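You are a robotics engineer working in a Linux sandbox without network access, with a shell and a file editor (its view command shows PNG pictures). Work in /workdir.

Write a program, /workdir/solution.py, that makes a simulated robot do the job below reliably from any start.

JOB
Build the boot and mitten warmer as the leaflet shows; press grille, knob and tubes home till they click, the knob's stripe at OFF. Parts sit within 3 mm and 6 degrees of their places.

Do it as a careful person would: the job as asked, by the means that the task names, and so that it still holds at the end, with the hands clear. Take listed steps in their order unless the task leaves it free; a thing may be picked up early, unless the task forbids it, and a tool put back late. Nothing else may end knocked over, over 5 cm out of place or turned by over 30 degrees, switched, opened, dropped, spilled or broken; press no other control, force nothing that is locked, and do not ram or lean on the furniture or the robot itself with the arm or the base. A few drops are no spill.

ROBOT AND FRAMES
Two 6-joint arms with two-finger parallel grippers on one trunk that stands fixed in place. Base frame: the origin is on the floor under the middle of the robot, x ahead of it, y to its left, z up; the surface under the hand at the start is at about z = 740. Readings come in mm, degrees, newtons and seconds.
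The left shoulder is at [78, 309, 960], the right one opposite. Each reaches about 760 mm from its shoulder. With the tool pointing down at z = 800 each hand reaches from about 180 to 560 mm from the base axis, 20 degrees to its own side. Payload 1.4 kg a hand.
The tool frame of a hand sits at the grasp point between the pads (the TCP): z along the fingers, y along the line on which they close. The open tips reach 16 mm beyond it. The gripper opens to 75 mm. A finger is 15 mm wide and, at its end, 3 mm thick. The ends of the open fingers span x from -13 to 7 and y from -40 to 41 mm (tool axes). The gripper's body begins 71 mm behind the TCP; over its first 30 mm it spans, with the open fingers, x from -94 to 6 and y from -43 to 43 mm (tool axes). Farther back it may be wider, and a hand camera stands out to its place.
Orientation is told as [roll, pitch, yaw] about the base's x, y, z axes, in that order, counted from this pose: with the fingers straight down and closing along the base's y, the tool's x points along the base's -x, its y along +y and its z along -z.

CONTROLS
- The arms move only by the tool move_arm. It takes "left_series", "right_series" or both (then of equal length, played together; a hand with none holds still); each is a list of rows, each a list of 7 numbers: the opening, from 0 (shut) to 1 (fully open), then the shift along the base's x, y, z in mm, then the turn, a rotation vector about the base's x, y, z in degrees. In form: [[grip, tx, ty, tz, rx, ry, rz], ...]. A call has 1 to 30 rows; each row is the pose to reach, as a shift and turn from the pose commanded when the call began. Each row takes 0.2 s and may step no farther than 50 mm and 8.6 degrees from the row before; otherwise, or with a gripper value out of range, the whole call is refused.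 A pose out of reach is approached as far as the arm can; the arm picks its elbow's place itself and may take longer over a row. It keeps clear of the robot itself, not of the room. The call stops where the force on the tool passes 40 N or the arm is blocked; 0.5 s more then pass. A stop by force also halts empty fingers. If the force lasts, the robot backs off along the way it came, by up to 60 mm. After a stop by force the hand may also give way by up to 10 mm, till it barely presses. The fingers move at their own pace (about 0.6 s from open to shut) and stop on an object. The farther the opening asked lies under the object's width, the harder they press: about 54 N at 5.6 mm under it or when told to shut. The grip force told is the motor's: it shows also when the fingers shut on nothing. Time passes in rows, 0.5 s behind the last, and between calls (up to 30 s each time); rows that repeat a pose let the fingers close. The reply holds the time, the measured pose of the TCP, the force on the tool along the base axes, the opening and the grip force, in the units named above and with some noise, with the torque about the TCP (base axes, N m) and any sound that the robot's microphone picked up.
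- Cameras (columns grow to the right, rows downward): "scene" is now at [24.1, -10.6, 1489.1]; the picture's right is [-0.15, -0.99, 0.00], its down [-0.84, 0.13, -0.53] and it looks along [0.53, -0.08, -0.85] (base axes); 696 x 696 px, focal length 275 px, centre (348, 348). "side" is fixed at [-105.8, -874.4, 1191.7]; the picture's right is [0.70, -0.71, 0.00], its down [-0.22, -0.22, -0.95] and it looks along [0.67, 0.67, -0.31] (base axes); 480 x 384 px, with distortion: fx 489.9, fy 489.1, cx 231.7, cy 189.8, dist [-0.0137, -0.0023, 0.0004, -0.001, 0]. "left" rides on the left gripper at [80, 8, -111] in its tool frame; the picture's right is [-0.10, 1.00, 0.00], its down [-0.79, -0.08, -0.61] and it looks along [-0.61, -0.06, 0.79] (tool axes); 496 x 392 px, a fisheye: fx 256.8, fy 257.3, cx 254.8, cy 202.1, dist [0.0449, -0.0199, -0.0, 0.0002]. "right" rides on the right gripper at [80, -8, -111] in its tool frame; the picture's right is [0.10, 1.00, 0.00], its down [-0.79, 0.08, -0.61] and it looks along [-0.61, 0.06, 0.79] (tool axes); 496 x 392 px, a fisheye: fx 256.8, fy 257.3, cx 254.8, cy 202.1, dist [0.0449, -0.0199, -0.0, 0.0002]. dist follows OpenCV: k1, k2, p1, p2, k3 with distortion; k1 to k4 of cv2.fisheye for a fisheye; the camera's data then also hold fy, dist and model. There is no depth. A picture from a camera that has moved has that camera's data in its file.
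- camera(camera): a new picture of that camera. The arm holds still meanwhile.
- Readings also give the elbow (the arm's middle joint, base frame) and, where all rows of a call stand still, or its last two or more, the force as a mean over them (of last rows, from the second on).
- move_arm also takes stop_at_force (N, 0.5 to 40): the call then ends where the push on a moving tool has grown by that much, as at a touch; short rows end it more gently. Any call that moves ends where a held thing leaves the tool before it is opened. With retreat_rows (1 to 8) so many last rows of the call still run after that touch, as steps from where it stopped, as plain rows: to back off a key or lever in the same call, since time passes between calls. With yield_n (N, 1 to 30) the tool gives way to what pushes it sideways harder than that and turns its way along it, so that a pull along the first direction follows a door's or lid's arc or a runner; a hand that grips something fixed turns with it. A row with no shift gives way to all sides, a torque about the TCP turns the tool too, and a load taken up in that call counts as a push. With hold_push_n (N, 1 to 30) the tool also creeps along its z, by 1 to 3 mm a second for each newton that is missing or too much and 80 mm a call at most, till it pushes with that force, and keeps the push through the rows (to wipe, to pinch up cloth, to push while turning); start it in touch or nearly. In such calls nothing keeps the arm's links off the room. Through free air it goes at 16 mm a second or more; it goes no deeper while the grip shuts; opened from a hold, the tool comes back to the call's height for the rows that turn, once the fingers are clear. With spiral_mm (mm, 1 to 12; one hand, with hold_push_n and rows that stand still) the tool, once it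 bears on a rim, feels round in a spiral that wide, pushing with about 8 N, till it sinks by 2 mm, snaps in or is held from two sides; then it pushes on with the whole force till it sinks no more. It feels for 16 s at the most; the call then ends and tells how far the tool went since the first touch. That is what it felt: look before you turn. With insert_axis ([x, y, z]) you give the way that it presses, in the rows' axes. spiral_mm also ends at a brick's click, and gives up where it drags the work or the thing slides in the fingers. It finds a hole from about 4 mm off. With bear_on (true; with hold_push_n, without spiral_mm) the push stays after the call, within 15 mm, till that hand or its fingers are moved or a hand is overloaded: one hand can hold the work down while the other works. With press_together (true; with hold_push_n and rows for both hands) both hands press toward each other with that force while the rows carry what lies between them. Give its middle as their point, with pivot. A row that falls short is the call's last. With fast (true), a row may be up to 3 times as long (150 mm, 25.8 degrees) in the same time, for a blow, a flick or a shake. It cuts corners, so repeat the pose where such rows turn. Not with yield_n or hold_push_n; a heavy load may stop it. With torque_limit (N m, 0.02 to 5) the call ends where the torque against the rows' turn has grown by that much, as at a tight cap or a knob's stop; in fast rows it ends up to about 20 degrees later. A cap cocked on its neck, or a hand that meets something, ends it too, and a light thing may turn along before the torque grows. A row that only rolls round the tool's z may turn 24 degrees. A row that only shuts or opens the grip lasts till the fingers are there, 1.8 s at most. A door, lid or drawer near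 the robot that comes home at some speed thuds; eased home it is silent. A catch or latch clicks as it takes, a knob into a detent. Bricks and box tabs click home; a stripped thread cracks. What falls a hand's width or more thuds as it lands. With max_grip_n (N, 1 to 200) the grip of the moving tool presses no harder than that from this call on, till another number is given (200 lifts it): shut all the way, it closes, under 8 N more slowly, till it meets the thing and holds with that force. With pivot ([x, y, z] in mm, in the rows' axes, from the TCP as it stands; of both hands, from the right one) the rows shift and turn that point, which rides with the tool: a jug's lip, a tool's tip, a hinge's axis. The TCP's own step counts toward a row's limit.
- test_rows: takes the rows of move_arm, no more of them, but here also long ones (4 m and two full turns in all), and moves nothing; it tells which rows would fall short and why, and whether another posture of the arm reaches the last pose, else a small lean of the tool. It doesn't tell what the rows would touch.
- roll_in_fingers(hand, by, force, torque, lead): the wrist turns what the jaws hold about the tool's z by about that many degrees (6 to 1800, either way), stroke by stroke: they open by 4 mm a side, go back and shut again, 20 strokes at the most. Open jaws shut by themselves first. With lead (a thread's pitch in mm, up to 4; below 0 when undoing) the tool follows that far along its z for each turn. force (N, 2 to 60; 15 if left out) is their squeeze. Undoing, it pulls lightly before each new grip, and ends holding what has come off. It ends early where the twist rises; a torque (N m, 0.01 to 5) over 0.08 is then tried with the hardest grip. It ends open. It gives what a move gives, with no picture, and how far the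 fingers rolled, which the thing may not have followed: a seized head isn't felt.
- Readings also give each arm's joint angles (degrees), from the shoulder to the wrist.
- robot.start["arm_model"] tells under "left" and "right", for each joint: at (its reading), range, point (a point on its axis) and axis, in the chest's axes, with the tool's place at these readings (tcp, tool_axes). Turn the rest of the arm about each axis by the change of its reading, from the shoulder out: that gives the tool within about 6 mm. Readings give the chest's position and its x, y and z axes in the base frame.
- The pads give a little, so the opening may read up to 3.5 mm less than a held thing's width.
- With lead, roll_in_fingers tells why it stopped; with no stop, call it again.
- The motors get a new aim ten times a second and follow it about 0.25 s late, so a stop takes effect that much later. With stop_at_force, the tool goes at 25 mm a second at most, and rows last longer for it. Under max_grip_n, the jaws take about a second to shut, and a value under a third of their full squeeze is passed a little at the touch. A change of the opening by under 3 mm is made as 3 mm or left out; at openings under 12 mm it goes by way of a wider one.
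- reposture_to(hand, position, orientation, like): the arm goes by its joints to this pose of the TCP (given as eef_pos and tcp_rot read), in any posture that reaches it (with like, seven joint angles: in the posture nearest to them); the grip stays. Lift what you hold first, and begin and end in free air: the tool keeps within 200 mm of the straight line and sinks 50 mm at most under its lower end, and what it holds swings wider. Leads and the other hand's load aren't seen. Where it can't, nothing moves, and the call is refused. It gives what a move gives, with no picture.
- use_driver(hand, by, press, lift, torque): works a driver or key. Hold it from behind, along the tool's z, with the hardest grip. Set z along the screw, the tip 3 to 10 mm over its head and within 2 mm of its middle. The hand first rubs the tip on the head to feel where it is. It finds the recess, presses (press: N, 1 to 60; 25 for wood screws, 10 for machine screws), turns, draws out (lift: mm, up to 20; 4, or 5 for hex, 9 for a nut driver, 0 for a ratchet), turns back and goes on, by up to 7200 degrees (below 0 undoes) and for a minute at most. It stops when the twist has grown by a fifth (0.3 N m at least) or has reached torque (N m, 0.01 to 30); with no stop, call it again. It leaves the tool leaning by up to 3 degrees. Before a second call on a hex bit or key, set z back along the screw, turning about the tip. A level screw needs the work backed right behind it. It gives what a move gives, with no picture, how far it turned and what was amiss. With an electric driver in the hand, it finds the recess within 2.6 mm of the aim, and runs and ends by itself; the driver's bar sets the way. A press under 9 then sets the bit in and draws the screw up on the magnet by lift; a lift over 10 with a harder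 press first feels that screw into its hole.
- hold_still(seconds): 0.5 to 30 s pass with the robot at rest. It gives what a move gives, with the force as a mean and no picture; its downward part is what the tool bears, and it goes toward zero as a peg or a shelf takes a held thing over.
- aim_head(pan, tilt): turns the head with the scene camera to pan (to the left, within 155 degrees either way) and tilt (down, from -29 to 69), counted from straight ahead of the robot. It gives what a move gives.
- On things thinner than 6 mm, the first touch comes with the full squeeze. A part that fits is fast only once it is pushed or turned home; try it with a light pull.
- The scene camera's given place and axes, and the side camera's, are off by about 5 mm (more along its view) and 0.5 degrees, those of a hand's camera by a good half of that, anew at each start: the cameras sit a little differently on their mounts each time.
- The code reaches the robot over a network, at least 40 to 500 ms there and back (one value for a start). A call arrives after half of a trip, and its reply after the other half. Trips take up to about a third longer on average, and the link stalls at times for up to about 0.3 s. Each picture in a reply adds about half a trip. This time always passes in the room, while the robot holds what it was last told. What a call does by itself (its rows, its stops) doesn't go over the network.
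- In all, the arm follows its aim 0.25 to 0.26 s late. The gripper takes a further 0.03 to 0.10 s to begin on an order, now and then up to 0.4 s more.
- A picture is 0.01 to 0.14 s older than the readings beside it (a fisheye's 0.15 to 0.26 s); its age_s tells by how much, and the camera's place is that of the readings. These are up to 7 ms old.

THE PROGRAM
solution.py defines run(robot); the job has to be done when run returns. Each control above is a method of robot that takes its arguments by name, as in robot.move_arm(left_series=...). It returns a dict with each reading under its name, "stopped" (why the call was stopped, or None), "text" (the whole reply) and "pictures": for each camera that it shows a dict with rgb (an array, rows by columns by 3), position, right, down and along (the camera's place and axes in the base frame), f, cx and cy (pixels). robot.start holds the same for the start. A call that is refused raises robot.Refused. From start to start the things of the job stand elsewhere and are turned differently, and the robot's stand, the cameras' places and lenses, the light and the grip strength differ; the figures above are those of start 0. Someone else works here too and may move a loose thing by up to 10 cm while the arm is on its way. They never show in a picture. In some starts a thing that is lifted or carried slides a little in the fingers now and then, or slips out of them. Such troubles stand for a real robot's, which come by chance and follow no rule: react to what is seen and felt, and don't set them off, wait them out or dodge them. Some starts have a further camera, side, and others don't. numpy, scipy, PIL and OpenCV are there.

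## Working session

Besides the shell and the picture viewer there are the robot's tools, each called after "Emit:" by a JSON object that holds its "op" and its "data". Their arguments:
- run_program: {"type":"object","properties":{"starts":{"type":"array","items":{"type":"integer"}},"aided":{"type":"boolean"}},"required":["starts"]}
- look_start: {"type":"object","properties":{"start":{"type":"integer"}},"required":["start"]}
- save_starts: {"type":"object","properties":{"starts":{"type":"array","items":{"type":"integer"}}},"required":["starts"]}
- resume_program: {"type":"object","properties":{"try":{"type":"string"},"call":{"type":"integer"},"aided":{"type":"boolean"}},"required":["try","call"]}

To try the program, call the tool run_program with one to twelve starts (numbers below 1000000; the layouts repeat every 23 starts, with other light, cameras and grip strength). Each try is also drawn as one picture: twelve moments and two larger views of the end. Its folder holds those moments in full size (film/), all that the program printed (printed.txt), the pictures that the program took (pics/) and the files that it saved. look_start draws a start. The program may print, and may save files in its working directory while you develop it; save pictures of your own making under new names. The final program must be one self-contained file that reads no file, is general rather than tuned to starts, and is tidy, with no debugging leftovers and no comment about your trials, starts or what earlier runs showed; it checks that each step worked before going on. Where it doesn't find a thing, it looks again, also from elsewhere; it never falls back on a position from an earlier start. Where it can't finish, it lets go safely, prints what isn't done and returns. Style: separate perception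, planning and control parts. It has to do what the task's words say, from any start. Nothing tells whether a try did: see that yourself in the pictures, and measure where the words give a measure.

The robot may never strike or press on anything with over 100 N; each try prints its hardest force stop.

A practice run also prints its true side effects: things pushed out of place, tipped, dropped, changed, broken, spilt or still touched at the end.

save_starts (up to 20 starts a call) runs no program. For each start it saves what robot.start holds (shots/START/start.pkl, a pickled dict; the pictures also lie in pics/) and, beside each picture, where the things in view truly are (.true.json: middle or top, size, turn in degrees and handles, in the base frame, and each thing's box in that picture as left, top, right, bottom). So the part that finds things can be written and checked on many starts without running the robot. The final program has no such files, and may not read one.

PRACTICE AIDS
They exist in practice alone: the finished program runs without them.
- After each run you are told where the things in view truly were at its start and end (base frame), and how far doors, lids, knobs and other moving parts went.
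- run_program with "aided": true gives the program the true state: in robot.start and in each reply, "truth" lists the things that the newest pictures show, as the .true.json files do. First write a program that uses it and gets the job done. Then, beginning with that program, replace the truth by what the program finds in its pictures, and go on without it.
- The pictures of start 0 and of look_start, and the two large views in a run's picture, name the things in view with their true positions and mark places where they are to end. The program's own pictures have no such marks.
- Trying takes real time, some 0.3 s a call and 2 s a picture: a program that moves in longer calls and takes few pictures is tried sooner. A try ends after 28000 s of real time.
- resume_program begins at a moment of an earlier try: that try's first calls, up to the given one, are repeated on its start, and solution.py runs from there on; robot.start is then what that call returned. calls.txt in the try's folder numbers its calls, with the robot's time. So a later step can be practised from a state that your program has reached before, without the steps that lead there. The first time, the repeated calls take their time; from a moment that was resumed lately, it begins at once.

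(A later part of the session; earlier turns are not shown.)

```bash
cd /workdir && cat src/e_vision.py
```

```text
# ======================================================================================
# Perception: what one picture shows
# ======================================================================================

EDGE_BIAS = 0.4         # pixels by which blur may seem to grow or shrink a whole outline
TABLE_RGB = np.array([125.0, 97.0, 71.0])
COLOURS = {     # ranges of log lightness, log red/green and log blue/green, balanced on the table
    "white": [((5.0, 9), (-0.13, 0.12), (-0.13, 0.18))],
    "grey": [((4.47, 5.4), (-0.12, 0.11), (-0.12, 0.18))],
    "dark": [((0, 4.5), (-0.25, 0.12), (-0.15, 0.18)), ((0, 3.85), (-1, 0.3), (-1, 0.2)),
             ((0, 4.9), (-2, -0.1), (-2, -0.12))],
    "teal": [((0, 4.7), (-0.35, -0.045), (-0.2, 0.1))],
    "blue": [((0, 9), (-3, -0.22), (0.16, 3))],
    "red": [((0, 9), (0.45, 4), (-0.5, 0.2))],
    "orange": [((0, 9), (0.36, 0.9), (-4, -0.55))],
    "yellow": [((0, 9), (0.0, 0.34), (-4, -0.62))],
    "pine": [((4.72, 9), (0.1, 0.32), (-0.6, -0.3))],
    "table": [((4.1, 5.0), (0.13, 0.34), (-0.4, -0.15))],
}
COLOURS["drab"] = COLOURS["grey"] + COLOURS["dark"] + COLOURS["teal"]
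SHADES = {"grey": "drab", "dark": "drab", "teal": "drab"}       # what their edges may look like


class View:
    """A picture with the pose of its camera; `hidden` marks where it shows nothing of use."""

    def __init__(self, picture, pose):
        self.pose = pose
        self.rgb = cv2.GaussianBlur(np.float32(picture["rgb"]), (0, 0), 0.6)
        self.focal = np.array([picture["f"], picture.get("fy", picture["f"])], float)
        self.centre = np.array([picture["cx"], picture["cy"]], float)
        self.fisheye = picture["dist"] if picture.get("model") == "fisheye" else None
        self.hidden = np.ones(self.rgb.shape[:2], np.float32)
        self.hidden[3:-3, 3:-3] = 0
        if self.fisheye is not None:
            rows, columns = np.indices(self.hidden.shape)
            self.hidden[np.hypot(columns - self.centre[0], rows - self.centre[1]) > 268] = 1
        if self.fisheye is None:
            self.centre -= 0.5
        self.tones, self.likenesses = None, {}
        self.rims = np.zeros_like(self.hidden)          # marks the edges of the base's top
        self.shows_base = False

    @property
    def eye(self):
        return origin(self.pose)

    def pixels(self, points):
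        local = (points - self.eye) @ self.pose[:3, :3]
        if self.fisheye is None:
            return self.centre + self.focal * local[..., :2] / np.maximum(local[..., 2:], 1)
        off_axis = np.hypot(local[..., 0], local[..., 1]) + 1e-9
        angle = np.minimum(np.arctan2(off_axis, local[..., 2]), 1.5)
        bent = angle * np.polyval([*self.fisheye[::-1], 1], angle ** 2)
        return self.centre + self.focal * local[..., :2] * (bent / off_axis)[..., None]

    def sample(self, image, pixels):
        flat = np.float32(np.clip(pixels, -9, 2000)).reshape(-1, 2)
        padded = np.resize(flat, (len(flat) // 1000 + 1, 1000, 2))
        values = cv2.remap(image, padded, None, cv2.INTER_LINEAR, borderMode=cv2.BORDER_REPLICATE)
        return values.reshape(-1, *image.shape[2:])[:len(flat)].reshape(
            pixels.shape[:-1] + image.shape[2:])

    def pixel_size(self, point):
        """How many mm a pixel spans at a point."""
        return np.linalg.norm(point - self.eye) / self.focal[0]

    def cover(self, image, points, grown=2):
        """Marks the hull of some points in an image."""
        hull = cv2.convexHull(np.int32(np.round(np.clip(self.pixels(points), -3000, 3000))))
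        cv2.fillConvexPoly(image, hull, 1)
        cv2.polylines(image, [hull], True, 1, 2 * grown + 1)

    def mark_rims(self, points, directions):
        ends = np.int32(np.round(self.pixels(points[:, None] + directions[:, None] * [[-2.5], [2.5]])))
        cv2.polylines(self.rims, list(ends), False, 1, 3)

    def hide_balls(self, centres, radii):
        ahead = (centres - self.eye) @ self.pose[:3, 2]
        for pixel, depth, radius in zip(self.pixels(centres), ahead, radii):
            if depth > radius:
                size = int(self.focal[0] * radius / depth) + 2
                cv2.circle(self.hidden, tuple(int(v) for v in pixel), size, 1, -1)

    def table_colour(self, solids):
        """The colour of the bare table, or None if too little of it is in view."""
        points = np.stack(grid(np.arange(300, 720, 12), np.arange(-480, 480, 12), TABLE_HEIGHT), -1)
        colours = self.sample(self.rgb, self.pixels(points[self.sees(points, solids, 10)]))
        red, green, blue = colours.T
        colours = colours[(red > 1.1 * green) & (green > 1.1 * blue)]
        return np.median(colours, 0) if len(colours) > 150 else None

    def balance(self, table_colour):
        logs = np.log(self.rgb * np.float32(TABLE_RGB / table_colour) + 12)
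        self.tones = (logs.mean(-1), logs[..., 0] - logs[..., 1], logs[..., 2] - logs[..., 1])

    def likeness(self, colour):
        """An image of how well, from 0 to 1, each pixel matches a colour."""
        if colour not in self.likenesses:
            matches = [np.min([np.minimum(tone - low, high - tone) / blur for tone, (low, high), blur
                               in zip(self.tones, ranges, (0.25, 0.08, 0.08))], 0)
                       for ranges in COLOURS[colour]]
            self.likenesses[colour] = np.float32(np.clip(0.5 + np.max(matches, 0), 0, 1))
        return self.likenesses[colour]

    def trace(self, shape, pose, solids):
        """The points of a shape's contours that are in view, their pixels, their outward
        normals in the picture, and their share of all."""
        points, directions = shape.contours(pose, self.eye)
        seen = self.sees(points, solids)
        points, pixels = points[seen], self.pixels(points[seen])
        normals = unit(self.pixels(points + 0.1 * directions[seen]) - pixels)[:, ::-1] * [-1, 1]
        return points, pixels, normals, seen.mean()

    def sees(self, points, solids=(), margin=2.0):
        seen = self.sample(self.hidden, self.pixels(points)) < 0.01
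        for solid in solids:
            outside = solid.distance(points) > margin
            seen &= ~np.where(outside, solid.hides(self.eye, points, margin),
                              solid.hides(self.eye, points, -1.5))
        return seen


def filled(corners):
    """Corner points together with points on all the lines between them."""
    corners = np.array(corners, float)
    return np.linspace(corners[:, None], corners[None, :], 6).reshape(-1, 3)


class Fingers:
    """The fingers at some opening, as the camera on their hand sees them."""

    BACK_EDGE = np.array([(-13, 0.0, 8), (-45, 1.75, -30)])         # y counts out from the pad
    OUTER_EDGE = np.array([(5.6, 3.3, 13), (5.9, 7.5, -11.7), (6.3, 19.7, -42)])
    CORNERS = [(6, 0.3, 15.5), (-7, 0, 15.5), (-13, 0, 8), (-50, 2, -36), (-94, 4, -58),
               (6, 4, -68), (6, 2.5, 15.5), (6, 22, -47), (6, 23, -68), (-94, 23, -68)]

    def __init__(self, opening):
        self.opening = opening

    def placed(self, points, sign):
        return (np.array(points, float) + [0, self.opening / 2, 0]) * [1, sign, 1]

    def contours(self, pose, eye):
        points, directions = [], []
        for sign, (edge, sense) in itertools.product((-1, 1), ((self.BACK_EDGE, 1),
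                                                               (self.OUTER_EDGE, -1))):
            line = apply(pose, self.placed(edge, sign))
            for a, b in zip(line, line[1:]):
                points.append(np.linspace(a, b, 22)[1:-1])
                directions.append(np.tile(sense * sign * unit(b - a), (20, 1)))
        return np.concatenate(points), np.concatenate(directions)

    def hide(self, view, tool):
        hulls = [self.placed(self.CORNERS, -1), self.placed(self.CORNERS, 1),
                 np.stack(grid([-94, 6], [-45, 45], [-78, -64]), -1),
                 np.stack(grid([-75, -8], [-36, 36], [-190, -78]), -1)]
        for hull in hulls:
            view.cover(view.hidden, apply(tool, filled(hull)))


def find_edges(view, pixels, normals, reach, inside):
    """The offsets along their normals of edges near some pixels, and which of them are clear.

    `inside` names the colour within the outline, or is the step in colour that leads into it.
    """
    steps = np.arange(-reach - 1.5, reach + 1.6, 0.5)
    probes = pixels[:, None] + steps[:, None] * normals[:, None]
    colours = view.sample(view.rgb, probes)
    slopes = colours[:, :-2] - colours[:, 2:]
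    steps, probes = steps[1:-1], probes[:, 1:-1]
    appeal = np.exp(-0.5 * (steps / reach) ** 2)
    if isinstance(inside, str):
        slopes = np.linalg.norm(slopes, axis=-1)
        inner, outer = (view.sample(view.likeness(inside), probes + way * normals[:, None])
                        for way in (-2, 2))
        appeal = appeal * (0.15 + inner) * (1.25 - outer) * (1 - view.sample(view.rims, probes))
    else:
        slopes = slopes @ unit(inside)
    peaks = np.zeros(slopes.shape, bool)
    peaks[:, 2:-2] = slopes[:, 2:-2] >= np.maximum(slopes[:, 1:-3], slopes[:, 3:-1])
    scores = slopes * appeal * (peaks & (slopes > 6))
    best = scores.argmax(1).clip(2)
    before, peak, after = (slopes[np.arange(len(best)), best + k] for k in (-2, 0, 2))
    offsets = steps[best] + np.clip((before - after) / (2 * (before - 2 * peak + after) - 1e-6), -1, 1)
    free = view.sample(view.hidden, pixels + offsets[:, None] * normals) < 0.01
    return offsets, (scores.max(1, initial=0) > 0.5) & free


@dataclass
class Fit:
    pose: np.ndarray
    covariance: np.ndarray
    support: float          # the share of the visible outline that lies on an edge
    visible: float          # the share of the outline that is in view


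def fit_pose(views, shape, start, prior, solids=(), reaches=(6, 4, 2, 2), contrast=None,
             expected=None):
    """Fits a shape's outline to the edges in some views.

    `prior` is the covariance of its pose about the expected one, by default about the start.
    """
    pose, expected = start, start if expected is None else expected
    trust = np.diag(np.full(7, EDGE_BIAS ** -2))
    trust[:6, :6] = np.linalg.inv(prior + variances(1e-3, 1e-4))
    for reach in reaches:
        slopes, offsets, shown, visible = [], [], 0, 0
        for view in views:
            points, pixels, normals, share = view.trace(shape, pose, solids)
            shown, visible = shown + len(points), visible + share / len(views)
            offset, clear = find_edges(view, pixels, normals, reach,
                                       SHADES.get(shape.colour, shape.colour) if contrast is None
                                       else contrast)
            moved = view.pixels(points[:, None] + 0.1 * np.eye(3)) - pixels[:, None]
            slope = (moved * normals[:, None]).sum(-1) / 0.1
            turning = np.cross(points - origin(pose), slope)
            slopes.append(np.c_[slope, turning, np.ones(len(slope))][clear])
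            offsets.append(offset[clear])
        slopes, offsets = np.concatenate(slopes), np.concatenate(offsets)
        step, pull = np.zeros(7), trust[:, :6] @ difference(pose, expected)
        for scale in reach * np.array([1, 0.5, 0.3, 0.2, 0.2]):
            weights = 1 / (1 + ((offsets - slopes @ step) / scale) ** 2) / 0.7 ** 2
            information = slopes.T @ (weights[:, None] * slopes) + trust
            step = np.linalg.solve(information, slopes.T @ (weights * offsets) + pull)
        pose = displaced(pose, step[:6])
    support = (np.abs(offsets - slopes @ step) < 0.9).sum() / max(shown, 1)
    return Fit(pose, np.linalg.inv(information)[:6, :6], support, visible)


def edge_scores(view, shape, pose, changes, solids):
    """How well a shape's contours lie on edges after each of many small changes to its pose."""
    points, _, normals, _ = view.trace(shape, pose, solids)
    pixels = view.pixels(apply(displaced(pose, changes) @ inverse(pose), points[::2]))
    inner, outer = pixels - 1.7 * normals[::2], pixels + 1.7 * normals[::2]
    a, b = view.sample(view.rgb, inner), view.sample(view.rgb, outer)
    steps = np.minimum(np.linalg.norm(a - b, axis=-1) / (0.1 * (a + b).mean(-1) + 16), 1)
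    like = view.likeness(SHADES.get(shape.colour, shape.colour))
    steps *= 0.7 + 0.3 * (view.sample(like, inner) - view.sample(like, outer))
    return (steps * (1 - view.sample(np.maximum(view.hidden, view.rims), pixels))).sum(1)


def fit_widely(views, shape, start, prior, solids=()):
    """Like `fit_pose`, from the most promising of many poses that the prior allows."""
    random = np.random.default_rng(0)
    values, vectors = np.linalg.eigh(prior)
    scale = (vectors * np.sqrt(values.clip(0))).T
    draws, starts = np.zeros((1, 6)), [start]
    for scatter, count in ((1.2, 2400), (0.3, 1200), (0.1, 600)):
        draws = np.resize(draws, (count, 6)) + scatter * random.normal(size=(count, 6))
        scores = sum(edge_scores(view, shape, start, draws @ scale, solids) for view in views)
        draws = draws[np.argsort(-scores)[:count // 30]]
        starts += list(displaced(start, draws[:2] @ scale))
    fits = [fit_pose(views, shape, pose, prior, solids, (3, 2, 2), expected=start) for pose in starts]
    trust = np.linalg.inv(prior + variances(0.5, 0.5))

    def merit(fit):
        change = difference(start, fit.pose)
        return fit.support - 0.008 * change @ trust @ change

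    return max(fits, key=merit)


def fit_near_or_far(view, shape, pose, near, far, solids=()):
    """Fits within a tight prior, unless a wide one allows a clearly better fit."""
    fit = fit_pose([view], shape, pose, near, solids, (5, 3, 2, 2))
    if fit.support < 0.75:
        wide = fit_widely([view], shape, pose, far, solids)
        if wide.support > fit.support + 0.15:
            return wide
    return fit


def match(view, shape, stance, shifts, blocked, slack):
    """How well a shape's colour fills its outline and ends there, for several shifts of a pose.

    Returns scores, of which 1 is the best, and the shares of the outline that are in view.
    """
    points, directions = shape.outline(stance, view.eye, 40)
    band = slack + view.pixel_size(origin(stance))
    outwards = band * shape.outwards(points, directions, view.eye)
    probes = np.concatenate([points + outwards, points - outwards, shape.core(stance, points)])
    pixels = view.pixels(probes + shifts[:, None])
    like, free = view.sample(view.likeness(shape.colour), pixels), 1 - view.sample(blocked, pixels)
    n = len(points)
    outside = (like * free)[:, :n].sum(1) / (free[:, :n].sum(1) + 0.05 * n)
    inside = (like * free)[:, n:].sum(1) / (free[:, n:].sum(1) + 0.05 * n)
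    return inside - outside, np.minimum(free[:, :n].mean(1), free[:, n:].mean(1))


def search(view, shape, stances, spots, blocked, step):
    """The best score and pose of a shape at spots a step apart, in stances given at the origin."""
    seeds = view.pixels(spots[:, None] + origin(stances[0]) + shape.seeds)
    coloured = view.sample(view.likeness(shape.colour) * (1 - blocked), seeds)
    spots = spots[coloured.mean(1) > 0.3]
    cells = np.unique(np.round(spots / 120), axis=0, return_inverse=True)[1].ravel()
    best = (0.0, None)
    for cell, stance in itertools.product(np.unique(cells), stances):
        here = spots[cells == cell]
        middle = here.mean(0)
        scores, shown = match(view, shape, shift(middle) @ stance, here - middle, blocked, step / 2)
        scores = scores * np.clip(shown / 0.6, 0, 1)
        if scores.max() > best[0]:
            best = (scores.max(), shift(here[scores.argmax()]) @ stance)
    return best
```

```bash
cd /workdir && cat src/f_perception.py
```

```text
# ======================================================================================
# Perception: keeping the world model up to date
# ======================================================================================

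BRIGHT_INSIDE = np.ones(3)


def area_around(point, reach):
    return np.array([point[:2] - reach, point[:2] + reach]).clip(*WORK_AREA)


def read_stripe(view, pose):
    """The knob's pose turned so that its x axis runs along the stripe; None if none is seen."""
    def paleness(frames, x, y):
        points = apply(frames, np.stack(grid(x, y, KNOB.length / 2 + 0.5), -1))
        pixels = view.pixels(points)
        return view.sample(view.rgb, pixels)[..., 1:].mean(-1) * (1 - view.sample(view.hidden, pixels))

    spokes = pose @ turn(2, np.arange(0, 360, 3) * DEG)
    profile = paleness(spokes, np.arange(5.0, 12.5), [-0.7, 0.7]).mean(1)
    usual = np.median(profile)
    if profile.max() < 1.25 * usual + 10:
        return None
    pose = spokes[profile.argmax()]
    along, across = np.arange(4.0, 12.1), np.arange(-3.6, 3.7, 0.3)
    noise = 0.5 * view.pixel_size(origin(pose))
    for _ in range(2):
        pale = paleness(pose, along, across).reshape(len(along), -1) - usual
        pale = (pale - 0.3 * pale.max(1, keepdims=True)).clip(0) + 1e-6
        weights = np.r_[np.minimum(2 * pale.max(1) / pale.max(), 1) / noise, 1 / 0.8]
        middles = np.r_[pale @ across / pale.sum(1), 0]
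        pose = pose @ turn(2, np.arctan(np.polyfit(np.r_[along, 0], middles, 1, w=weights)[0]))
    return pose


def leeway(shape, pose):
    """The covariance of a thing's pose as found from afar, given the ways in which it can lie."""
    if shape is LEAFLET:
        return variances((15, 15, 1), (0, 1, 4))
    if isinstance(shape, Block):
        return variances((6, 6, 0.7), (0, 0, 4))
    if np.abs(pose[2, 2]) > 0.9:
        return variances((6, 6, 1.5), (0.3, 0.3, 0))
    along = np.r_[0, 0, 0, pose[:3, 2]]
    kept = np.eye(6) - np.outer(along, along)
    return kept @ variances((6, 6, 4), (5, 5, 6)) @ kept


class Perception:
    GOOD_MATCH = 0.4

    def __init__(self, robot, arms, world, calibration):
        self.robot, self.arms, self.world, self.calibration = robot, arms, world, calibration
        self.table_colours = {name: [] for name in ("scene", *MIRROR)}
        self.finger_looks = dict.fromkeys(MIRROR, 0)
        self.decoys = []            # shapes and poses that proved to be something else

    # ---- taking pictures ----

    def look(self, name):
        """A new view from a camera, calibrated on the base where that shows in it."""
        picture = self.robot.camera(camera=name)["pictures"][name]
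        if name == "scene":
            told = shift(picture["position"])
            axes = np.array([picture["right"], picture["down"], picture["along"]]).T
            told[:3, :3] = Rotation.from_matrix(axes).as_matrix()
            camera = partial(self.calibration.scene_camera, told)
        else:
            arm = self.arms[name]
            self.calibration.note_posture(name, arm.q)
            camera = partial(self.calibration.hand_camera, name, arm.q, arm.play)
        view = View(picture, camera())
        if name in MIRROR and self.finger_looks[name] < 3:
            self.calibrate_on_fingers(view, camera, self.arms[name])
        self.hide_arms(view, name)
        colours = self.table_colours[name]
        seen = view.table_colour(self.world.solids())
        if seen is not None:
            colours.append(seen)
        view.balance(np.median(colours, 0) if colours else TABLE_RGB)
        view.shows_base = self.calibrate_on_base(view, camera, name)
        if view.shows_base and name in MIRROR:
            view.mark_rims(*BASE.outline(self.world.base.pose, view.eye))
        return view

    def hide_arms(self, view, name):
        for side, arm in self.arms.items():
            if side == name:
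                Fingers(arm.width).hide(view, arm.tool())
            else:
                centres, radii = self.calibration.link_balls(side, arm.q)
                view.hide_balls(centres, radii + 15)
                centres, radii = hand_balls(side, arm.width)
                view.hide_balls(apply(arm.tool(), centres), radii + 12)

    def calibrate_on_fingers(self, view, camera, arm):
        def appears(x):
            tool = self.calibration.tool(arm.side, arm.q, arm.play, x)
            return view.pose @ inverse(camera(x)) @ tool

        fit = fit_pose([view], Fingers(arm.width), arm.tool(), variances(5, 0.6),
                       reaches=(9, 6, 4, 2, 2), contrast=-BRIGHT_INSIDE)
        if fit.support > 0.6:
            self.calibration.observe(appears, fit.pose, fit.covariance + variances(0.3, 0.2))
            self.finger_looks[arm.side] += 1
            view.pose = camera()

    def calibrate_on_base(self, view, camera, name):
        """Corrects the calibration by how the base appears; tells whether it was seen."""
        def appears(x):
            return view.pose @ inverse(camera(x)) @ self.calibration.base(x)

        def fit_base():
            start = self.world.base.pose
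            doubt = self.calibration.uncertainty(appears)
            rough = np.trace(doubt[3:, 3:]) > (1.5 * DEG) ** 2 and name in MIRROR
            if rough:
                start = self.turned_to_fit(view, start, origin(self.arms[name].tool()))
            return fit_pose([view], BASE, start, 9 * doubt + variances(3, 0.5),
                            self.world.solids([self.world.base]), (7, 5, 3, 2, 2), BRIGHT_INSIDE)

        fit = None
        if self.world.base.pose is not None:
            points = BASE.outline(self.world.base.pose, view.eye)[0]
            steepness = unit(view.eye - origin(self.world.base.pose))[2]
            if view.sees(points, self.world.solids([self.world.base])).mean() < 0.2 or steepness < 0.2:
                return False
            fit = fit_base()
        if fit is None or fit.support < 0.5:
            if not self.find_base(view):
                return False
            fit = fit_base()
            if fit.support < 0.5:
                return False
        covariance = fit.covariance + variances(0.1, 0.03)
        if self.calibration.surprise(appears, fit.pose, covariance) > 7:
            self.calibration.doubt_base(10, 2)
        self.calibration.observe(appears, fit.pose, covariance)
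        self.world.place_base(self.calibration.base())
        view.pose = camera()
        return True

    @staticmethod
    def turned_to_fit(view, pose, pivot):
        """The base's pose, turned about the hand until its outline lies on the white plate."""
        light = cv2.GaussianBlur(view.rgb.min(2), (0, 0), 2)
        for span, step in ((7.5, 1.5), (1.5, 0.5)):
            angles = np.arange(-span, span + 0.1, step) * DEG
            turns = twist(np.stack(grid(0, 0, 0, angles, angles, angles), -1))
            poses = shift(pivot) @ turns @ shift(-pivot) @ pose
            outwards = 3 * np.cross(BASE.directions, UP)
            inner, outer = (view.pixels(apply(poses, (BASE.points + way)[::3]))
                            for way in (-outwards, outwards))
            free = (1 - view.sample(view.hidden, inner)) * (1 - view.sample(view.hidden, outer))
            steps = np.clip(view.sample(light, inner) - view.sample(light, outer), -40, 40)
            pose = poses[(steps * free).sum(1).argmax()]
        return pose

    def find_base(self, view):
        last = self.world.base.pose
        area = WORK_AREA if last is None else area_around(origin(last), 130)
        stances = BASE.stances()
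        if last is not None:
            stances = stances[np.abs(wrap(heading_of(stances) - heading_of(last))) < 60 * DEG]
        score, pose = search(view, BASE, stances, self.world.spots(area, 8), view.hidden, 8)
        if score < self.GOOD_MATCH:
            return False
        fit = fit_pose([view], BASE, pose, variances((10, 10, 0), (0, 0, 5)),
                       reaches=(8, 5, 3, 2, 2), contrast=BRIGHT_INSIDE)
        if fit.support < 0.45:
            return False
        self.calibration.move_base(shift(*origin(fit.pose)[:2], BASE.top)
                                   @ turn(2, heading_of(fit.pose)))
        if last is not None:
            self.calibration.doubt_base(15, 3)
        self.world.place_base(self.calibration.base())
        return True

    # ---- loose things ----

    def find_table(self, view):
        spots = np.stack(np.meshgrid(*(np.arange(a, b, 5) for a, b in WORK_AREA.T), TABLE_HEIGHT), -1)
        wood = view.sample(view.likeness("table") * (1 - view.hidden), view.pixels(spots[:, :, 0]))
        wood = cv2.morphologyEx(np.uint8(wood > 0.6), cv2.MORPH_OPEN, np.ones((7, 7)))
        _, labels, stats, _ = cv2.connectedComponentsWithStats(wood)
        large = 1 + np.flatnonzero(stats[1:, cv2.CC_STAT_AREA] > 1000)
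        points = np.float32(spots[np.isin(labels, large)][:, 0, :2])
        if len(points):
            self.world.table_edge = cv2.approxPolyDP(cv2.convexHull(points), 6, True)[:, 0]

    def claimed(self, view, thing):
        """An image that marks what is hidden or is known to show something else."""
        blocked = view.hidden.copy()
        others = [(other.shape, other.pose) for other in self.world.known([thing])
                  if isinstance(thing.shape, Block) or other.shape not in (TUBE_BOARD, NOZZLE_RACK)]
        decoys = [decoy for decoy in self.decoys if decoy[0] is thing.shape and thing.pose is None]
        for shape, pose in others + decoys:
            for hull in shape.hulls:
                view.cover(blocked, apply(pose, hull if len(hull) > 8 else filled(hull)), 1)
        return blocked

    def is_there(self, view, thing):
        """Whether a thing still is where it is believed to be; None if the view cannot tell."""
        shifts = np.stack(grid(np.arange(-8, 9, 2.0), np.arange(-8, 9, 2.0), 0), -1)
        if view.sees(origin(thing.pose)[None] + thing.shape.seeds).mean() < 0.5:
            return None
        scores, shown = match(view, thing.shape, thing.pose, shifts, self.claimed(view, thing), 1)
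        if shown[len(shown) // 2] < 0.6:
            return True if scores.max() > self.GOOD_MATCH else None
        return bool(scores.max() > 0.25)

    def find(self, view, thing, area, fallen=False):
        """Searches an area for a thing, also for it fallen over; tells whether it was found."""
        shape, is_part = thing.shape, isinstance(thing.shape, Kind)
        step = 8 if not is_part else 4 if shape in TUBES else 2.5
        spots = self.world.spots(area, step, 8)
        if view.fisheye is not None:
            spots = spots[np.linalg.norm(spots + TABLE_HEIGHT * UP - view.eye, axis=1) < 480]
        blocked = self.claimed(view, thing)
        score, pose = search(view, shape, shape.stances(), spots, blocked, step)
        if is_part and fallen and len(shape.fallen_stances()):
            other = search(view, shape, shape.fallen_stances(), self.world.raised(spots), blocked, step)
            score, pose = other if other[0] > score + 0.03 else (score, pose)
        if score < (0.25 if isinstance(shape, Block) else self.GOOD_MATCH):
            return False
        if view.fisheye is None:
            level = np.diag([1, 1, 0.3, 0.3, 0.3, 1] if is_part else np.ones(6))
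            pose = fit_pose([view], shape, pose, level @ leeway(shape, pose) @ level,
                            self.world.solids([thing]), (3, 2, 2)).pose
        turned = read_stripe(view, pose) if shape is KNOB else None
        thing.rest_at(pose if turned is None else turned)
        return True

    def take_stock(self, view, fallen=False):
        """Checks the loose things that a view shows, and searches it for moved and lost ones."""
        order = (LEAFLET, IMPELLER, KNOB, MITTEN, BOOT, GRILLE, SHORT_TUBE, LONG_TUBE, CARTRIDGE,
                 NOZZLE_RACK, TUBE_BOARD)
        things = sorted(self.world.fixtures + self.world.loose(), key=lambda t: order.index(t.shape))
        from_afar = view.fisheye is None
        moved = {thing: thing.pose for thing in things if thing.pose is not None
                 and (from_afar or np.linalg.norm(origin(thing.pose) - view.eye) < 380)
                 and self.is_there(view, thing) is False}
        for thing in moved:
            thing.pose = None
        for thing in things:
            if thing in moved:
                if not self.find(view, thing, area_around(origin(moved[thing]), 130), True):
                    thing.pose = moved[thing]
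            elif thing.pose is None and (from_afar or isinstance(thing.shape, Kind)):
                nearby = thing.last_place is not None and self.find(
                    view, thing, area_around(thing.last_place, 150), True)
                if not nearby:
                    self.find(view, thing, WORK_AREA, fallen)
        if from_afar:
            self.tell_boards_apart()

    def tell_boards_apart(self):
        """The two boards look alike from afar; the tubes' one is the one nearer to them."""
        boards = [thing for thing in self.world.fixtures if thing.shape is not LEAFLET]
        tubes = [origin(part.pose) for part in self.world.loose()
                 if part.shape in TUBES and part.pose is not None]
        if len(tubes) == 4 and all(board.pose is not None for board in boards):
            boards.sort(key=lambda board: np.linalg.norm(origin(board.pose) - np.mean(tubes, 0)))
            for board, shape in zip(boards, (TUBE_BOARD, NOZZLE_RACK)):
                board.pose, board.shape = shift(0, 0, shape.top - board.shape.top) @ board.pose, shape

    def measure(self, view, thing):
        """Measures a loose thing's pose from close by; tells whether that worked."""
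        solids, wide = self.world.solids([thing]), leeway(thing.shape, thing.pose)
        if view.trace(thing.shape, thing.pose, solids)[3] < 0.3:
            return False
        if thing.doubt is None:
            fit = fit_widely([view], thing.shape, thing.pose, wide, solids)
        else:
            fit = fit_near_or_far(view, thing.shape, thing.pose, thing.doubt, wide, solids)
        pose = read_stripe(view, fit.pose) if thing.shape is KNOB else fit.pose
        if fit.support < 0.45 or pose is None:
            return False
        thing.pose = pose if thing.shape is KNOB or isinstance(thing.shape, Block) else spun_like(
            pose, thing.pose)
        thing.doubt = 4 * fit.covariance + variances(1.5 * view.pixel_size(origin(pose)), 0.4)
        return True

    def study(self, view, part):
        """Measures a part, searching the view if it has moved, and then the things next to it."""
        self.take_stock(view)
        if not self.measure(view, part):
            believed, gone = part.pose, self.is_there(view, part) is False
            part.lose()
            if not (self.find(view, part, area_around(part.last_place, 130), True)
                    and self.measure(view, part)):
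                if gone:
                    self.decoys.append((part.shape, believed))
                part.pose = None if gone else believed
                return False
        for thing in self.world.loose() + self.world.fixtures:
            if thing is not part and thing.pose is not None and thing.shape is not LEAFLET:
                if min(solid.distance(origin(part.pose))
                       for solid in thing.shape.solids(thing.pose)) < 110:
                    self.measure(view, thing)
        return True

    # ---- parts in the hand and on the base ----

    def measure_held(self, view, part, tool, grasp):
        """The tool's pose in the frame of the part that it holds; None if the part is not seen."""
        pose = tool @ inverse(grasp)
        near, far = (carried_over(variances((mm, 0.6, mm), (0.7, degrees, 0.7)), tool @ shift(PINCH),
                                  origin(pose)) for mm, degrees in ((1.3, 1.5), (6, 7)))
        fit = fit_near_or_far(view, part.shape, pose, near, far)
        if fit.support < 0.45:
            return None
        pose = spun_like(fit.pose, pose)
        turned = read_stripe(view, pose) if part.shape is KNOB else None
        return inverse(pose if turned is None else turned) @ tool

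    def measure_seated(self, view, part):
        """Measures a built-in part; tells whether it is in its seat, None if the view cannot."""
        goal = spun_like(self.world.goal(part.seat), part.pose)
        solids = self.world.solids([part])
        lean = 2.5 if part.shape in TUBES and not part.clicked else 0.5
        prior = carried_over(variances((0.6, 0.6, 1.5), (lean, lean, 0)),
                             goal @ shift(0, 0, -part.shape.length / 2), origin(goal))
        fit = fit_pose([view], part.shape, goal, prior, solids, (5, 3, 2, 2))
        if fit.visible < 0.2:
            return None
        points, pixels, normals, _ = view.trace(part.shape, fit.pose, solids)
        colour = view.likeness(SHADES.get(part.shape.colour, part.shape.colour))
        if fit.support < 0.4 or view.sample(colour, pixels - 3 * normals).mean() < 0.5:
            return False
        if part.shape in TUBES:
            part.pose = spun_like(fit.pose, part.pose)
        return True
```

```bash
cd /workdir && cat src/g_planning.py
```

```text
# ======================================================================================
# Planning: how to take a part, where to put it down, and the way there
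# ======================================================================================

PARKED = np.array([-55, 0, 92, 78, 90, 0]) * DEG
ARM_ROOM = 25.0         # kept around an arm on its way
LOOK_RISE = 30.0        # how far over a part the hand stops to look at it
SEAT_RISE = 12.0        # how far over the rim of its seat a part stops to be looked at


def rising(tool):
    """The way up from a grasp that leads along the pads."""
    closing = tool[..., :3, 1]
    return unit(UP - closing * closing[..., 2:])


def risen(tool, by):
    return shift(by * rising(tool)) @ tool


def hand_gaps(side, tools, openings, solids, growth=0.03):
    """Clearances of the hand, whose parts count as larger the farther back they are."""
    centres, radii = hand_balls(side, openings)
    radii = radii + np.clip(-growth * centres[..., 2], 0, 3)
    return clearance(apply(tools, centres), radii, solids, 20.0)


class Grasps:
    """The ways in which the hand fits on a kind of part: tool poses in the part's frame.

    Makeshift grasps, with the fingertips or askew, only serve to move it to a better place.
    """

    def __init__(self, kind, makeshift):
        if kind in TUBES:
            rows = [grid(np.arange(-90, 91, 6), kind.holds, 0, 0, 0)]
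            more = grid(np.r_[-90:-41:12, 42:91:12], kind.holds[::2], 0, [0, -18, 18, -36, 36], [3, 6])
        else:
            spins = np.arange(0, 360, 7.5) if kind is KNOB else 0
            tilts = np.arange(-40, 61, 5) if kind is KNOB else np.r_[-40:40:5, 40:91:2.5]
            rows = [grid(tilts, kind.holds, spins, 0, 0)]
            more = grid(tilts[tilts > 30], kind.holds[-2:], spins, 0, 5)
        tilt, hold, spin, skew, short = np.concatenate(rows + [more] * makeshift, 1)
        poses = (shift(0, 0, hold) @ turn(0, skew * DEG) @ tool_pose(spin * DEG, tilt * DEG)
                 @ shift(0, 0, -PINCH[2] - short))
        openings = (kind.width + 26 * np.abs(np.sin(skew * DEG))) / np.cos(skew * DEG) + 12 - short / 2
        gaps = np.min([hand_gaps(side, poses, openings, kind.solids(np.eye(4)), 0)
                       for side in MIRROR], 0)
        costs = (4 / (gaps.clip(0) + 1) + (0.02 if kind in TUBES else 0.08) * (hold - hold.min())
                 + (short > 0) * (5 + short / 2 + np.abs(skew) / 6))
        fits = gaps > 2
        self.poses, self.openings, self.costs = poses[fits], openings[fits], costs[fits]
        self.kind, self.sure = kind, short[fits] == 0


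@dataclass(eq=False)
class Stop:
    """A pose at which a part rests, and what it costs to have a hand on it there."""
    pose: np.ndarray
    seat: Seat = None
    costs: np.ndarray = None        # by hand and grasp
    frames: np.ndarray = None       # the best of the poses that look the same, by hand and grasp
    checked: bool = False           # against the things around it


@dataclass
class Move:
    """One hand takes a part, seen as lying at `start`, to `goal`."""
    part: Thing
    cost: float
    side: str
    grasp: np.ndarray               # the tool's pose in the part's frame
    opening: float                  # the least with which the fingers pass the part
    sure: bool
    start: np.ndarray
    goal: np.ndarray
    seat: Seat


class GraspPlanner:
    RELAY_COST = 2.5
    HIGH_COST = 14.0

    def __init__(self, world, calibration):
        self.world, self.calibration = world, calibration
        self.grasps = cache(Grasps)
        self.failures = []          # tool poses at which something went wrong

    @staticmethod
    def alike(kind):
        """The turns of a part that leave it looking the same."""
        spins = turn(2, np.arange(0, 1 if kind is KNOB else 360, 7.5) * DEG)
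        return np.concatenate([spins, turn(0, np.pi) @ spins]) if kind in TUBES else spins

    # ---- one hand on one part ----

    def obstacles(self, part):
        return [TABLE] + self.world.solids([part])

    def rate(self, side, tools, openings, sure, seat, solids):
        """The cost of having the hand at each of some poses on a part; inf where it cannot.

        With a makeshift grasp the hand may roll farther, and may brush against things.
        With no solids given, only the table is minded, and that roughly.
        """
        costs = np.full(len(tools), np.inf)
        rise = seat.depth + SEAT_RISE if seat else LOOK_RISE
        lean, roll = (np.pi - lean_of(tools)) / DEG, np.abs(tools[:, 2, 1])
        k = np.flatnonzero((lean < 78) & (roll < np.where(sure, 0.52, 0.75)))
        k = k[joint_margin(solve_joints(side, tools[k])) > -8]
        q = self.calibration.joints(side, tools[k])
        margin = np.minimum(joint_margin(q),
                            joint_margin(self.calibration.joints(side, risen(tools[k], rise))))
        k, q, margin = k[margin > 1], q[margin > 1], margin[margin > 1]
        openings, slack = (np.broadcast_to(values, len(tools))[k]
                           for values in (openings, np.where(sure, 0, 3)))
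        lowest = apply(tools[k], [(7, 0, 16), (-7, 0, 16), (95, 0, -112)])[..., 2].min(1)
        gaps = np.minimum(lowest - TABLE_HEIGHT - (openings / 2 + 3) * roll[k], 20)
        if solids and len(k):
            gaps = clearance(*self.calibration.link_balls(side, q), solids + TRUNK) - 10
            for height in (seat.recess if seat else 0, rise):
                free = gaps + slack > 1.5
                gaps[free] = np.minimum(gaps[free], hand_gaps(
                    side, risen(tools[k[free]], height), openings[free], solids))
        leaning = ((lean[k] - 10) / 45) ** 2 * (1.0 if seat else 0.3)
        if seat:
            leaning += ((lean[k] - 54).clip(0) / 8) ** 2
        tightness = np.where(gaps > 1.5, 10 / gaps.clip(1), 10 - 2 * gaps)
        costs[k] = np.where(gaps + slack > 1.5, tightness + 4 / margin + leaning + 4 * roll[k] ** 2,
                            np.inf)
        for failure in self.failures if len(k) else ():
            apart = difference(failure, tools[k]) / np.repeat([25, 15 * DEG], 3)
            costs[k] += 4 * np.exp(-0.5 * (apart ** 2).sum(1))
        return costs

    def assess(self, grasps, stop, solids):
        frames = stop.pose @ self.alike(grasps.kind)
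        tools = (frames[:, None] @ grasps.poses).reshape(-1, 4, 4)
        openings, sure = np.tile(grasps.openings, len(frames)), np.tile(grasps.sure, len(frames))
        costs = np.array([self.rate(side, tools, openings, sure, stop.seat, solids)
                          for side in MIRROR]).reshape(2, len(frames), -1)
        stop.costs, stop.frames = costs.min(1) + grasps.costs / 2, frames[costs.argmin(1)]
        stop.checked = solids is not None
        if stop.seat:
            stop.costs[:, ~grasps.sure] = np.inf
        return stop

    def widest_opening(self, side, part, tool, least):
        """An opening that leaves the fingers more room around a part, if its neighbours allow."""
        openings = np.minimum(least + np.array([0, 3, 6, 9]), FULL_OPENING)
        gaps = hand_gaps(side, tool, openings, self.obstacles(part))
        return openings[gaps >= min(gaps[0] - 0.5, 4)].max()

    def place_for(self, side, part, grasp, stops):
        """The best pose, and its seat, for a part held as it is at one of some stops; or None."""
        solids, options = self.obstacles(part), []
        for stop in stops:
            frames = stop.pose @ self.alike(part.shape)
            costs = self.rate(side, frames @ grasp, part.shape.width + 9, False, stop.seat, solids)
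            options.append((costs.min(), frames[costs.argmin()], stop.seat))
        best = min(options, key=lambda option: option[0], default=(np.inf,))
        return best[1:] if np.isfinite(best[0]) else None

    # ---- sequences of moves ----

    def relay_stops(self, part):
        """Free places on the table where a part can be put down and taken anew."""
        kind = part.shape
        lying = kind in TUBES or lean_of(part.pose) > 40 * DEG
        reach = kind.length / 2 if lying else kind.radius
        spots = self.world.spots(np.array([[280, -500], [640, 500]]), 20, reach + 45)
        spots[:, 2] = TABLE_HEIGHT + 8
        x, y = spots[:, :2].T
        room = clearance(spots[:, None], reach, self.world.solids([part]), 70.0)
        chosen = []
        for k in np.argsort(-room + 0.05 * np.hypot(x - 400, y)):
            if room[k] > 18 and all(np.linalg.norm(spots[k] - spots[j]) > 95 for j in chosen):
                chosen.append(k)
        stances = []
        if kind not in TUBES:
            stances += list(kind.standing() @ turn(2, np.arange(0, 360 if kind is KNOB else 1, 45) * DEG))
        if lying and kind.length > 2 * kind.radius:
            stances += list(kind.lying(np.arange(0, 180 if kind in TUBES else 360, 30) * DEG))
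        return [Stop(shift(x[k], y[k], 0) @ stance) for k in chosen[:14] for stance in stances]

    def seat_stops(self, grasps, seats, solids):
        """Stops at some seats; one that would hamper the filling of another costs more."""
        def ease(stop):
            return np.sort(stop.costs.min(0)[grasps.sure].clip(0, 20))[:grasps.sure.sum() // 2].mean()

        stops = [self.assess(grasps, Stop(self.world.goal(seat), seat), solids) for seat in seats]
        harms = [sum(ease(self.assess(grasps, Stop(other.pose, other.seat),
                                      solids + grasps.kind.solids(stop.pose))) - ease(other)
                     for other in stops if other is not stop) for stop in stops]
        for stop, harm in zip(stops, harms):
            stop.costs += 1.5 * (harm - min(harms))
        return stops

    def cheapest_chain(self, first, relays, ends):
        """The cheapest list of stops from the first to an end, over two relays at most."""
        def step(a, b):
            return (a.costs + b.costs).min()

        chains = [(0.0, [first])]
        best = (np.inf, None)
        for _ in range(3):
            for (cost, chain), end in itertools.product(chains, ends):
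                best = min(best, (cost + step(chain[-1], end), chain + [end]), key=lambda c: c[0])
            chains = [min(((cost + step(chain[-1], relay) + self.RELAY_COST, chain + [relay])
                           for cost, chain in chains), key=lambda c: c[0], default=(np.inf, None))
                      for relay in relays]
            chains = sorted((c for c in chains if c[0] < best[0]), key=lambda c: c[0])[:40]
        return best

    def chain_move(self, part, seats, grasps):
        """The first move of the best way into one of some seats, or, with none, to a free place."""
        solids = self.obstacles(part)
        first = self.assess(grasps, Stop(part.pose), solids)
        if not np.isfinite(first.costs).any():
            return None
        ends = self.seat_stops(grasps, seats, solids)
        cost, chain = self.cheapest_chain(first, [], ends)
        least = first.costs.min() + min((end.costs.min() for end in ends), default=0)
        if cost > least + self.RELAY_COST + 3:
            relays = [self.assess(grasps, stop, None) for stop in self.relay_stops(part)
                      if np.linalg.norm(origin(stop.pose) - origin(part.pose)) > (0 if seats else 100)]
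            while True:
                cost, chain = self.cheapest_chain(first, *((relays, ends) if seats else ([], relays)))
                unchecked = [stop for stop in chain or () if not stop.checked]
                if not unchecked:
                    break
                self.assess(grasps, unchecked[0], solids)
        return chain and self.move_between(part, cost, grasps, first, chain[1])

    @staticmethod
    def move_between(part, cost, grasps, first, second):
        hand, k = np.unravel_index((first.costs + second.costs).argmin(), first.costs.shape)
        return Move(part, cost, list(MIRROR)[hand], grasps.poses[k], grasps.openings[k],
                    grasps.sure[k], first.frames[hand, k], second.frames[hand, k], second.seat)

    def next_move(self, parts, seats):
        """The best first move that gets one of some parts nearer to a seat; None if there is none."""
        moves = []
        for makeshift in (False, True):
            if all(move.cost > self.HIGH_COST for move in moves):
                moves += filter(None, (self.chain_move(part, seats, self.grasps(part.shape, makeshift))
                                       for part in parts))
        return min(moves, key=lambda move: move.cost, default=None)

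    def clearing_move(self, part):
        """A move that takes the nearest loose neighbour, if it can be had, away from a part."""
        centres, radii = part.shape.balls()

        def gap(other):
            return clearance(apply(part.pose, centres), radii, other.shape.solids(other.pose), 99.0)

        others = [other for other in self.world.loose() if other is not part and other.pose is not None]
        moves = (self.next_move([other], []) for other in sorted(others, key=gap) if gap(other) < 70)
        return next(filter(None, moves), None)

    def pressing_move(self, part):
        """A grasp on a part that is in its seat; None if there is none."""
        grasps = self.grasps(part.shape, False)
        stop = self.assess(grasps, Stop(self.world.goal(part.seat), part.seat), self.obstacles(part))
        cost = stop.costs.min()
        return self.move_between(part, cost, grasps, stop, stop) if np.isfinite(cost) else None


class PathPlanner:
    def __init__(self, world, calibration):
        self.world, self.calibration = world, calibration
        self.random = np.random.default_rng(0)

    # ---- ways through the air ----

    def arm_gaps(self, side, q, opening, load):
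        """Clearances of a whole arm in several postures; the load is a part and its grasp."""
        centres, radii = hand_balls(side, opening)
        solids = [TABLE] + TRUNK + self.world.solids([load[0]] if load else [])
        if load:
            inner, sizes = load[0].shape.balls()
            centres, radii = np.r_[centres, apply(inverse(load[1]), inner)], np.r_[radii, sizes]
        hand = apply(self.calibration.tool(side, q), centres)
        return np.minimum(clearance(hand, radii, solids, 70.0),
                          clearance(*self.calibration.link_balls(side, q), solids, 70.0))

    @staticmethod
    def travel_of(q0, q1):
        """Roughly how far, in mm, the hand gets between postures."""
        return np.linalg.norm((q1 - q0) * [550, 450, 400, 280, 220, 130], axis=-1)

    def postures_along(self, q0, q1):
        return np.linspace(q0, q1, int(self.travel_of(q0, q1) / 10) + 2)

    def route(self, side, start, goal, opening, load=None, room=ARM_ROOM):
        """Postures along a free way between two, and the clearance at each; or None."""
        ends = np.array([start, goal])
        end_gaps = self.arm_gaps(side, ends, opening, load)

        def is_free(q0, q1):
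            q = self.postures_along(q0, q1)
            needed = (end_gaps - 1.5 + 0.12 * self.travel_of(q[:, None], ends)).min(1)
            return (self.arm_gaps(side, q, opening, load) > np.minimum(needed, room)).all()

        corners = [start, goal] if is_free(start, goal) else self.explore(start, goal, is_free)
        if corners is None:
            return self.route(side, start, goal, opening, load, room / 2) if room > 8 else None
        q = np.concatenate([self.postures_along(a, b) for a, b in zip(corners, corners[1:])])
        return q, self.arm_gaps(side, q, opening, load)

    def explore(self, start, goal, is_free):
        """Grows random trees from both postures until they meet; returns the way's corners."""
        trees = [[[start]], [[goal]]]
        for attempt in range(300):
            mine, other = trees[attempt % 2], trees[1 - attempt % 2]
            aim = mine[0][0] + self.random.uniform(0, 0.6) * (other[0][0] - mine[0][0])
            aim = aim + self.random.normal([0, -22, 3, 10, 0, 0], [15, 15, 18, 18, 15, 20]) * DEG
            aim = np.clip(aim, JOINT_LOW + 5 * DEG, JOINT_HIGH - 5 * DEG)
            branch = min(mine, key=lambda way: self.travel_of(way[-1], aim))
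            share = min(1, self.random.uniform(40, 250) / self.travel_of(branch[-1], aim))
            new = branch[-1] + share * (aim - branch[-1])
            if is_free(branch[-1], new):
                mine.append(branch + [new])
                meeting = min(other, key=lambda way: self.travel_of(way[-1], new))
                if is_free(new, meeting[-1]):
                    way = mine[-1] + meeting[::-1]
                    return self.shortened(way[::-1] if attempt % 2 else way, is_free)
        return None

    @staticmethod
    def shortened(way, is_free):
        corners, k = [way[0]], 0
        while k < len(way) - 1:
            k = next(j for j in range(len(way) - 1, k, -1) if j == k + 1 or is_free(way[k], way[j]))
            corners.append(way[k])
        return corners

    # ---- places to look from ----

    def viewpoints(self, side, target, distances, room, off_axis=14):
        """Free postures from which the hand's camera has a point in the open half of its view."""
        heading, tilt, roll, distance = grid(np.arange(-140, 141, 20), np.arange(-38, 63, 11),
                                             [-25, 0, 25], distances)
        sight = nominal_camera(side) @ turn(0, off_axis * DEG) @ shift(0, 0, distance)
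        tools = turn(2, heading * DEG) @ turn(0, roll * DEG) @ tool_pose(0, tilt * DEG)
        tools = shift(target - origin(tools @ sight)) @ tools
        q = self.calibration.joints(side, tools)
        q = q[joint_margin(q) > 5]
        return q[self.arm_gaps(side, q, FULL_OPENING, None) > room] if len(q) else q

    def viewpoint(self, side, thing, near, unlike=()):
        """A posture, near a given one, with a clear and steep view of a thing; or None.

        It keeps away from the postures in `unlike`, and the hand stays over all loose parts.
        """
        target = origin(thing.pose)
        q = self.viewpoints(side, target, (220, 260, 310), 45)
        q = q[origin(self.calibration.tool(side, q))[:, 2] > TABLE_HEIGHT + 110] if len(q) else q
        if not len(q):
            return None
        eyes = origin(self.calibration.hand_camera(side, q, 0))
        costs = (0.5 * self.travel_of(q, near) + 400 * (1 - unit(eyes - target)[:, 2])
                 + np.linalg.norm(eyes - target, axis=1))
        for other in unlike:
            costs += 400 * np.exp(-(self.travel_of(q, other) / 150) ** 2)
        points = np.concatenate([solid.corners()[::3] for solid in thing.shape.solids(thing.pose)])
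        solids = self.world.solids([thing])
        best = np.argsort(costs)[:40]
        hidden = [np.any([solid.hides(eye, points, -1) for solid in solids], 0).mean()
                  for eye in eyes[best]]
        return q[best[(costs[best] + 500 * np.array(hidden)).argmin()]]
```

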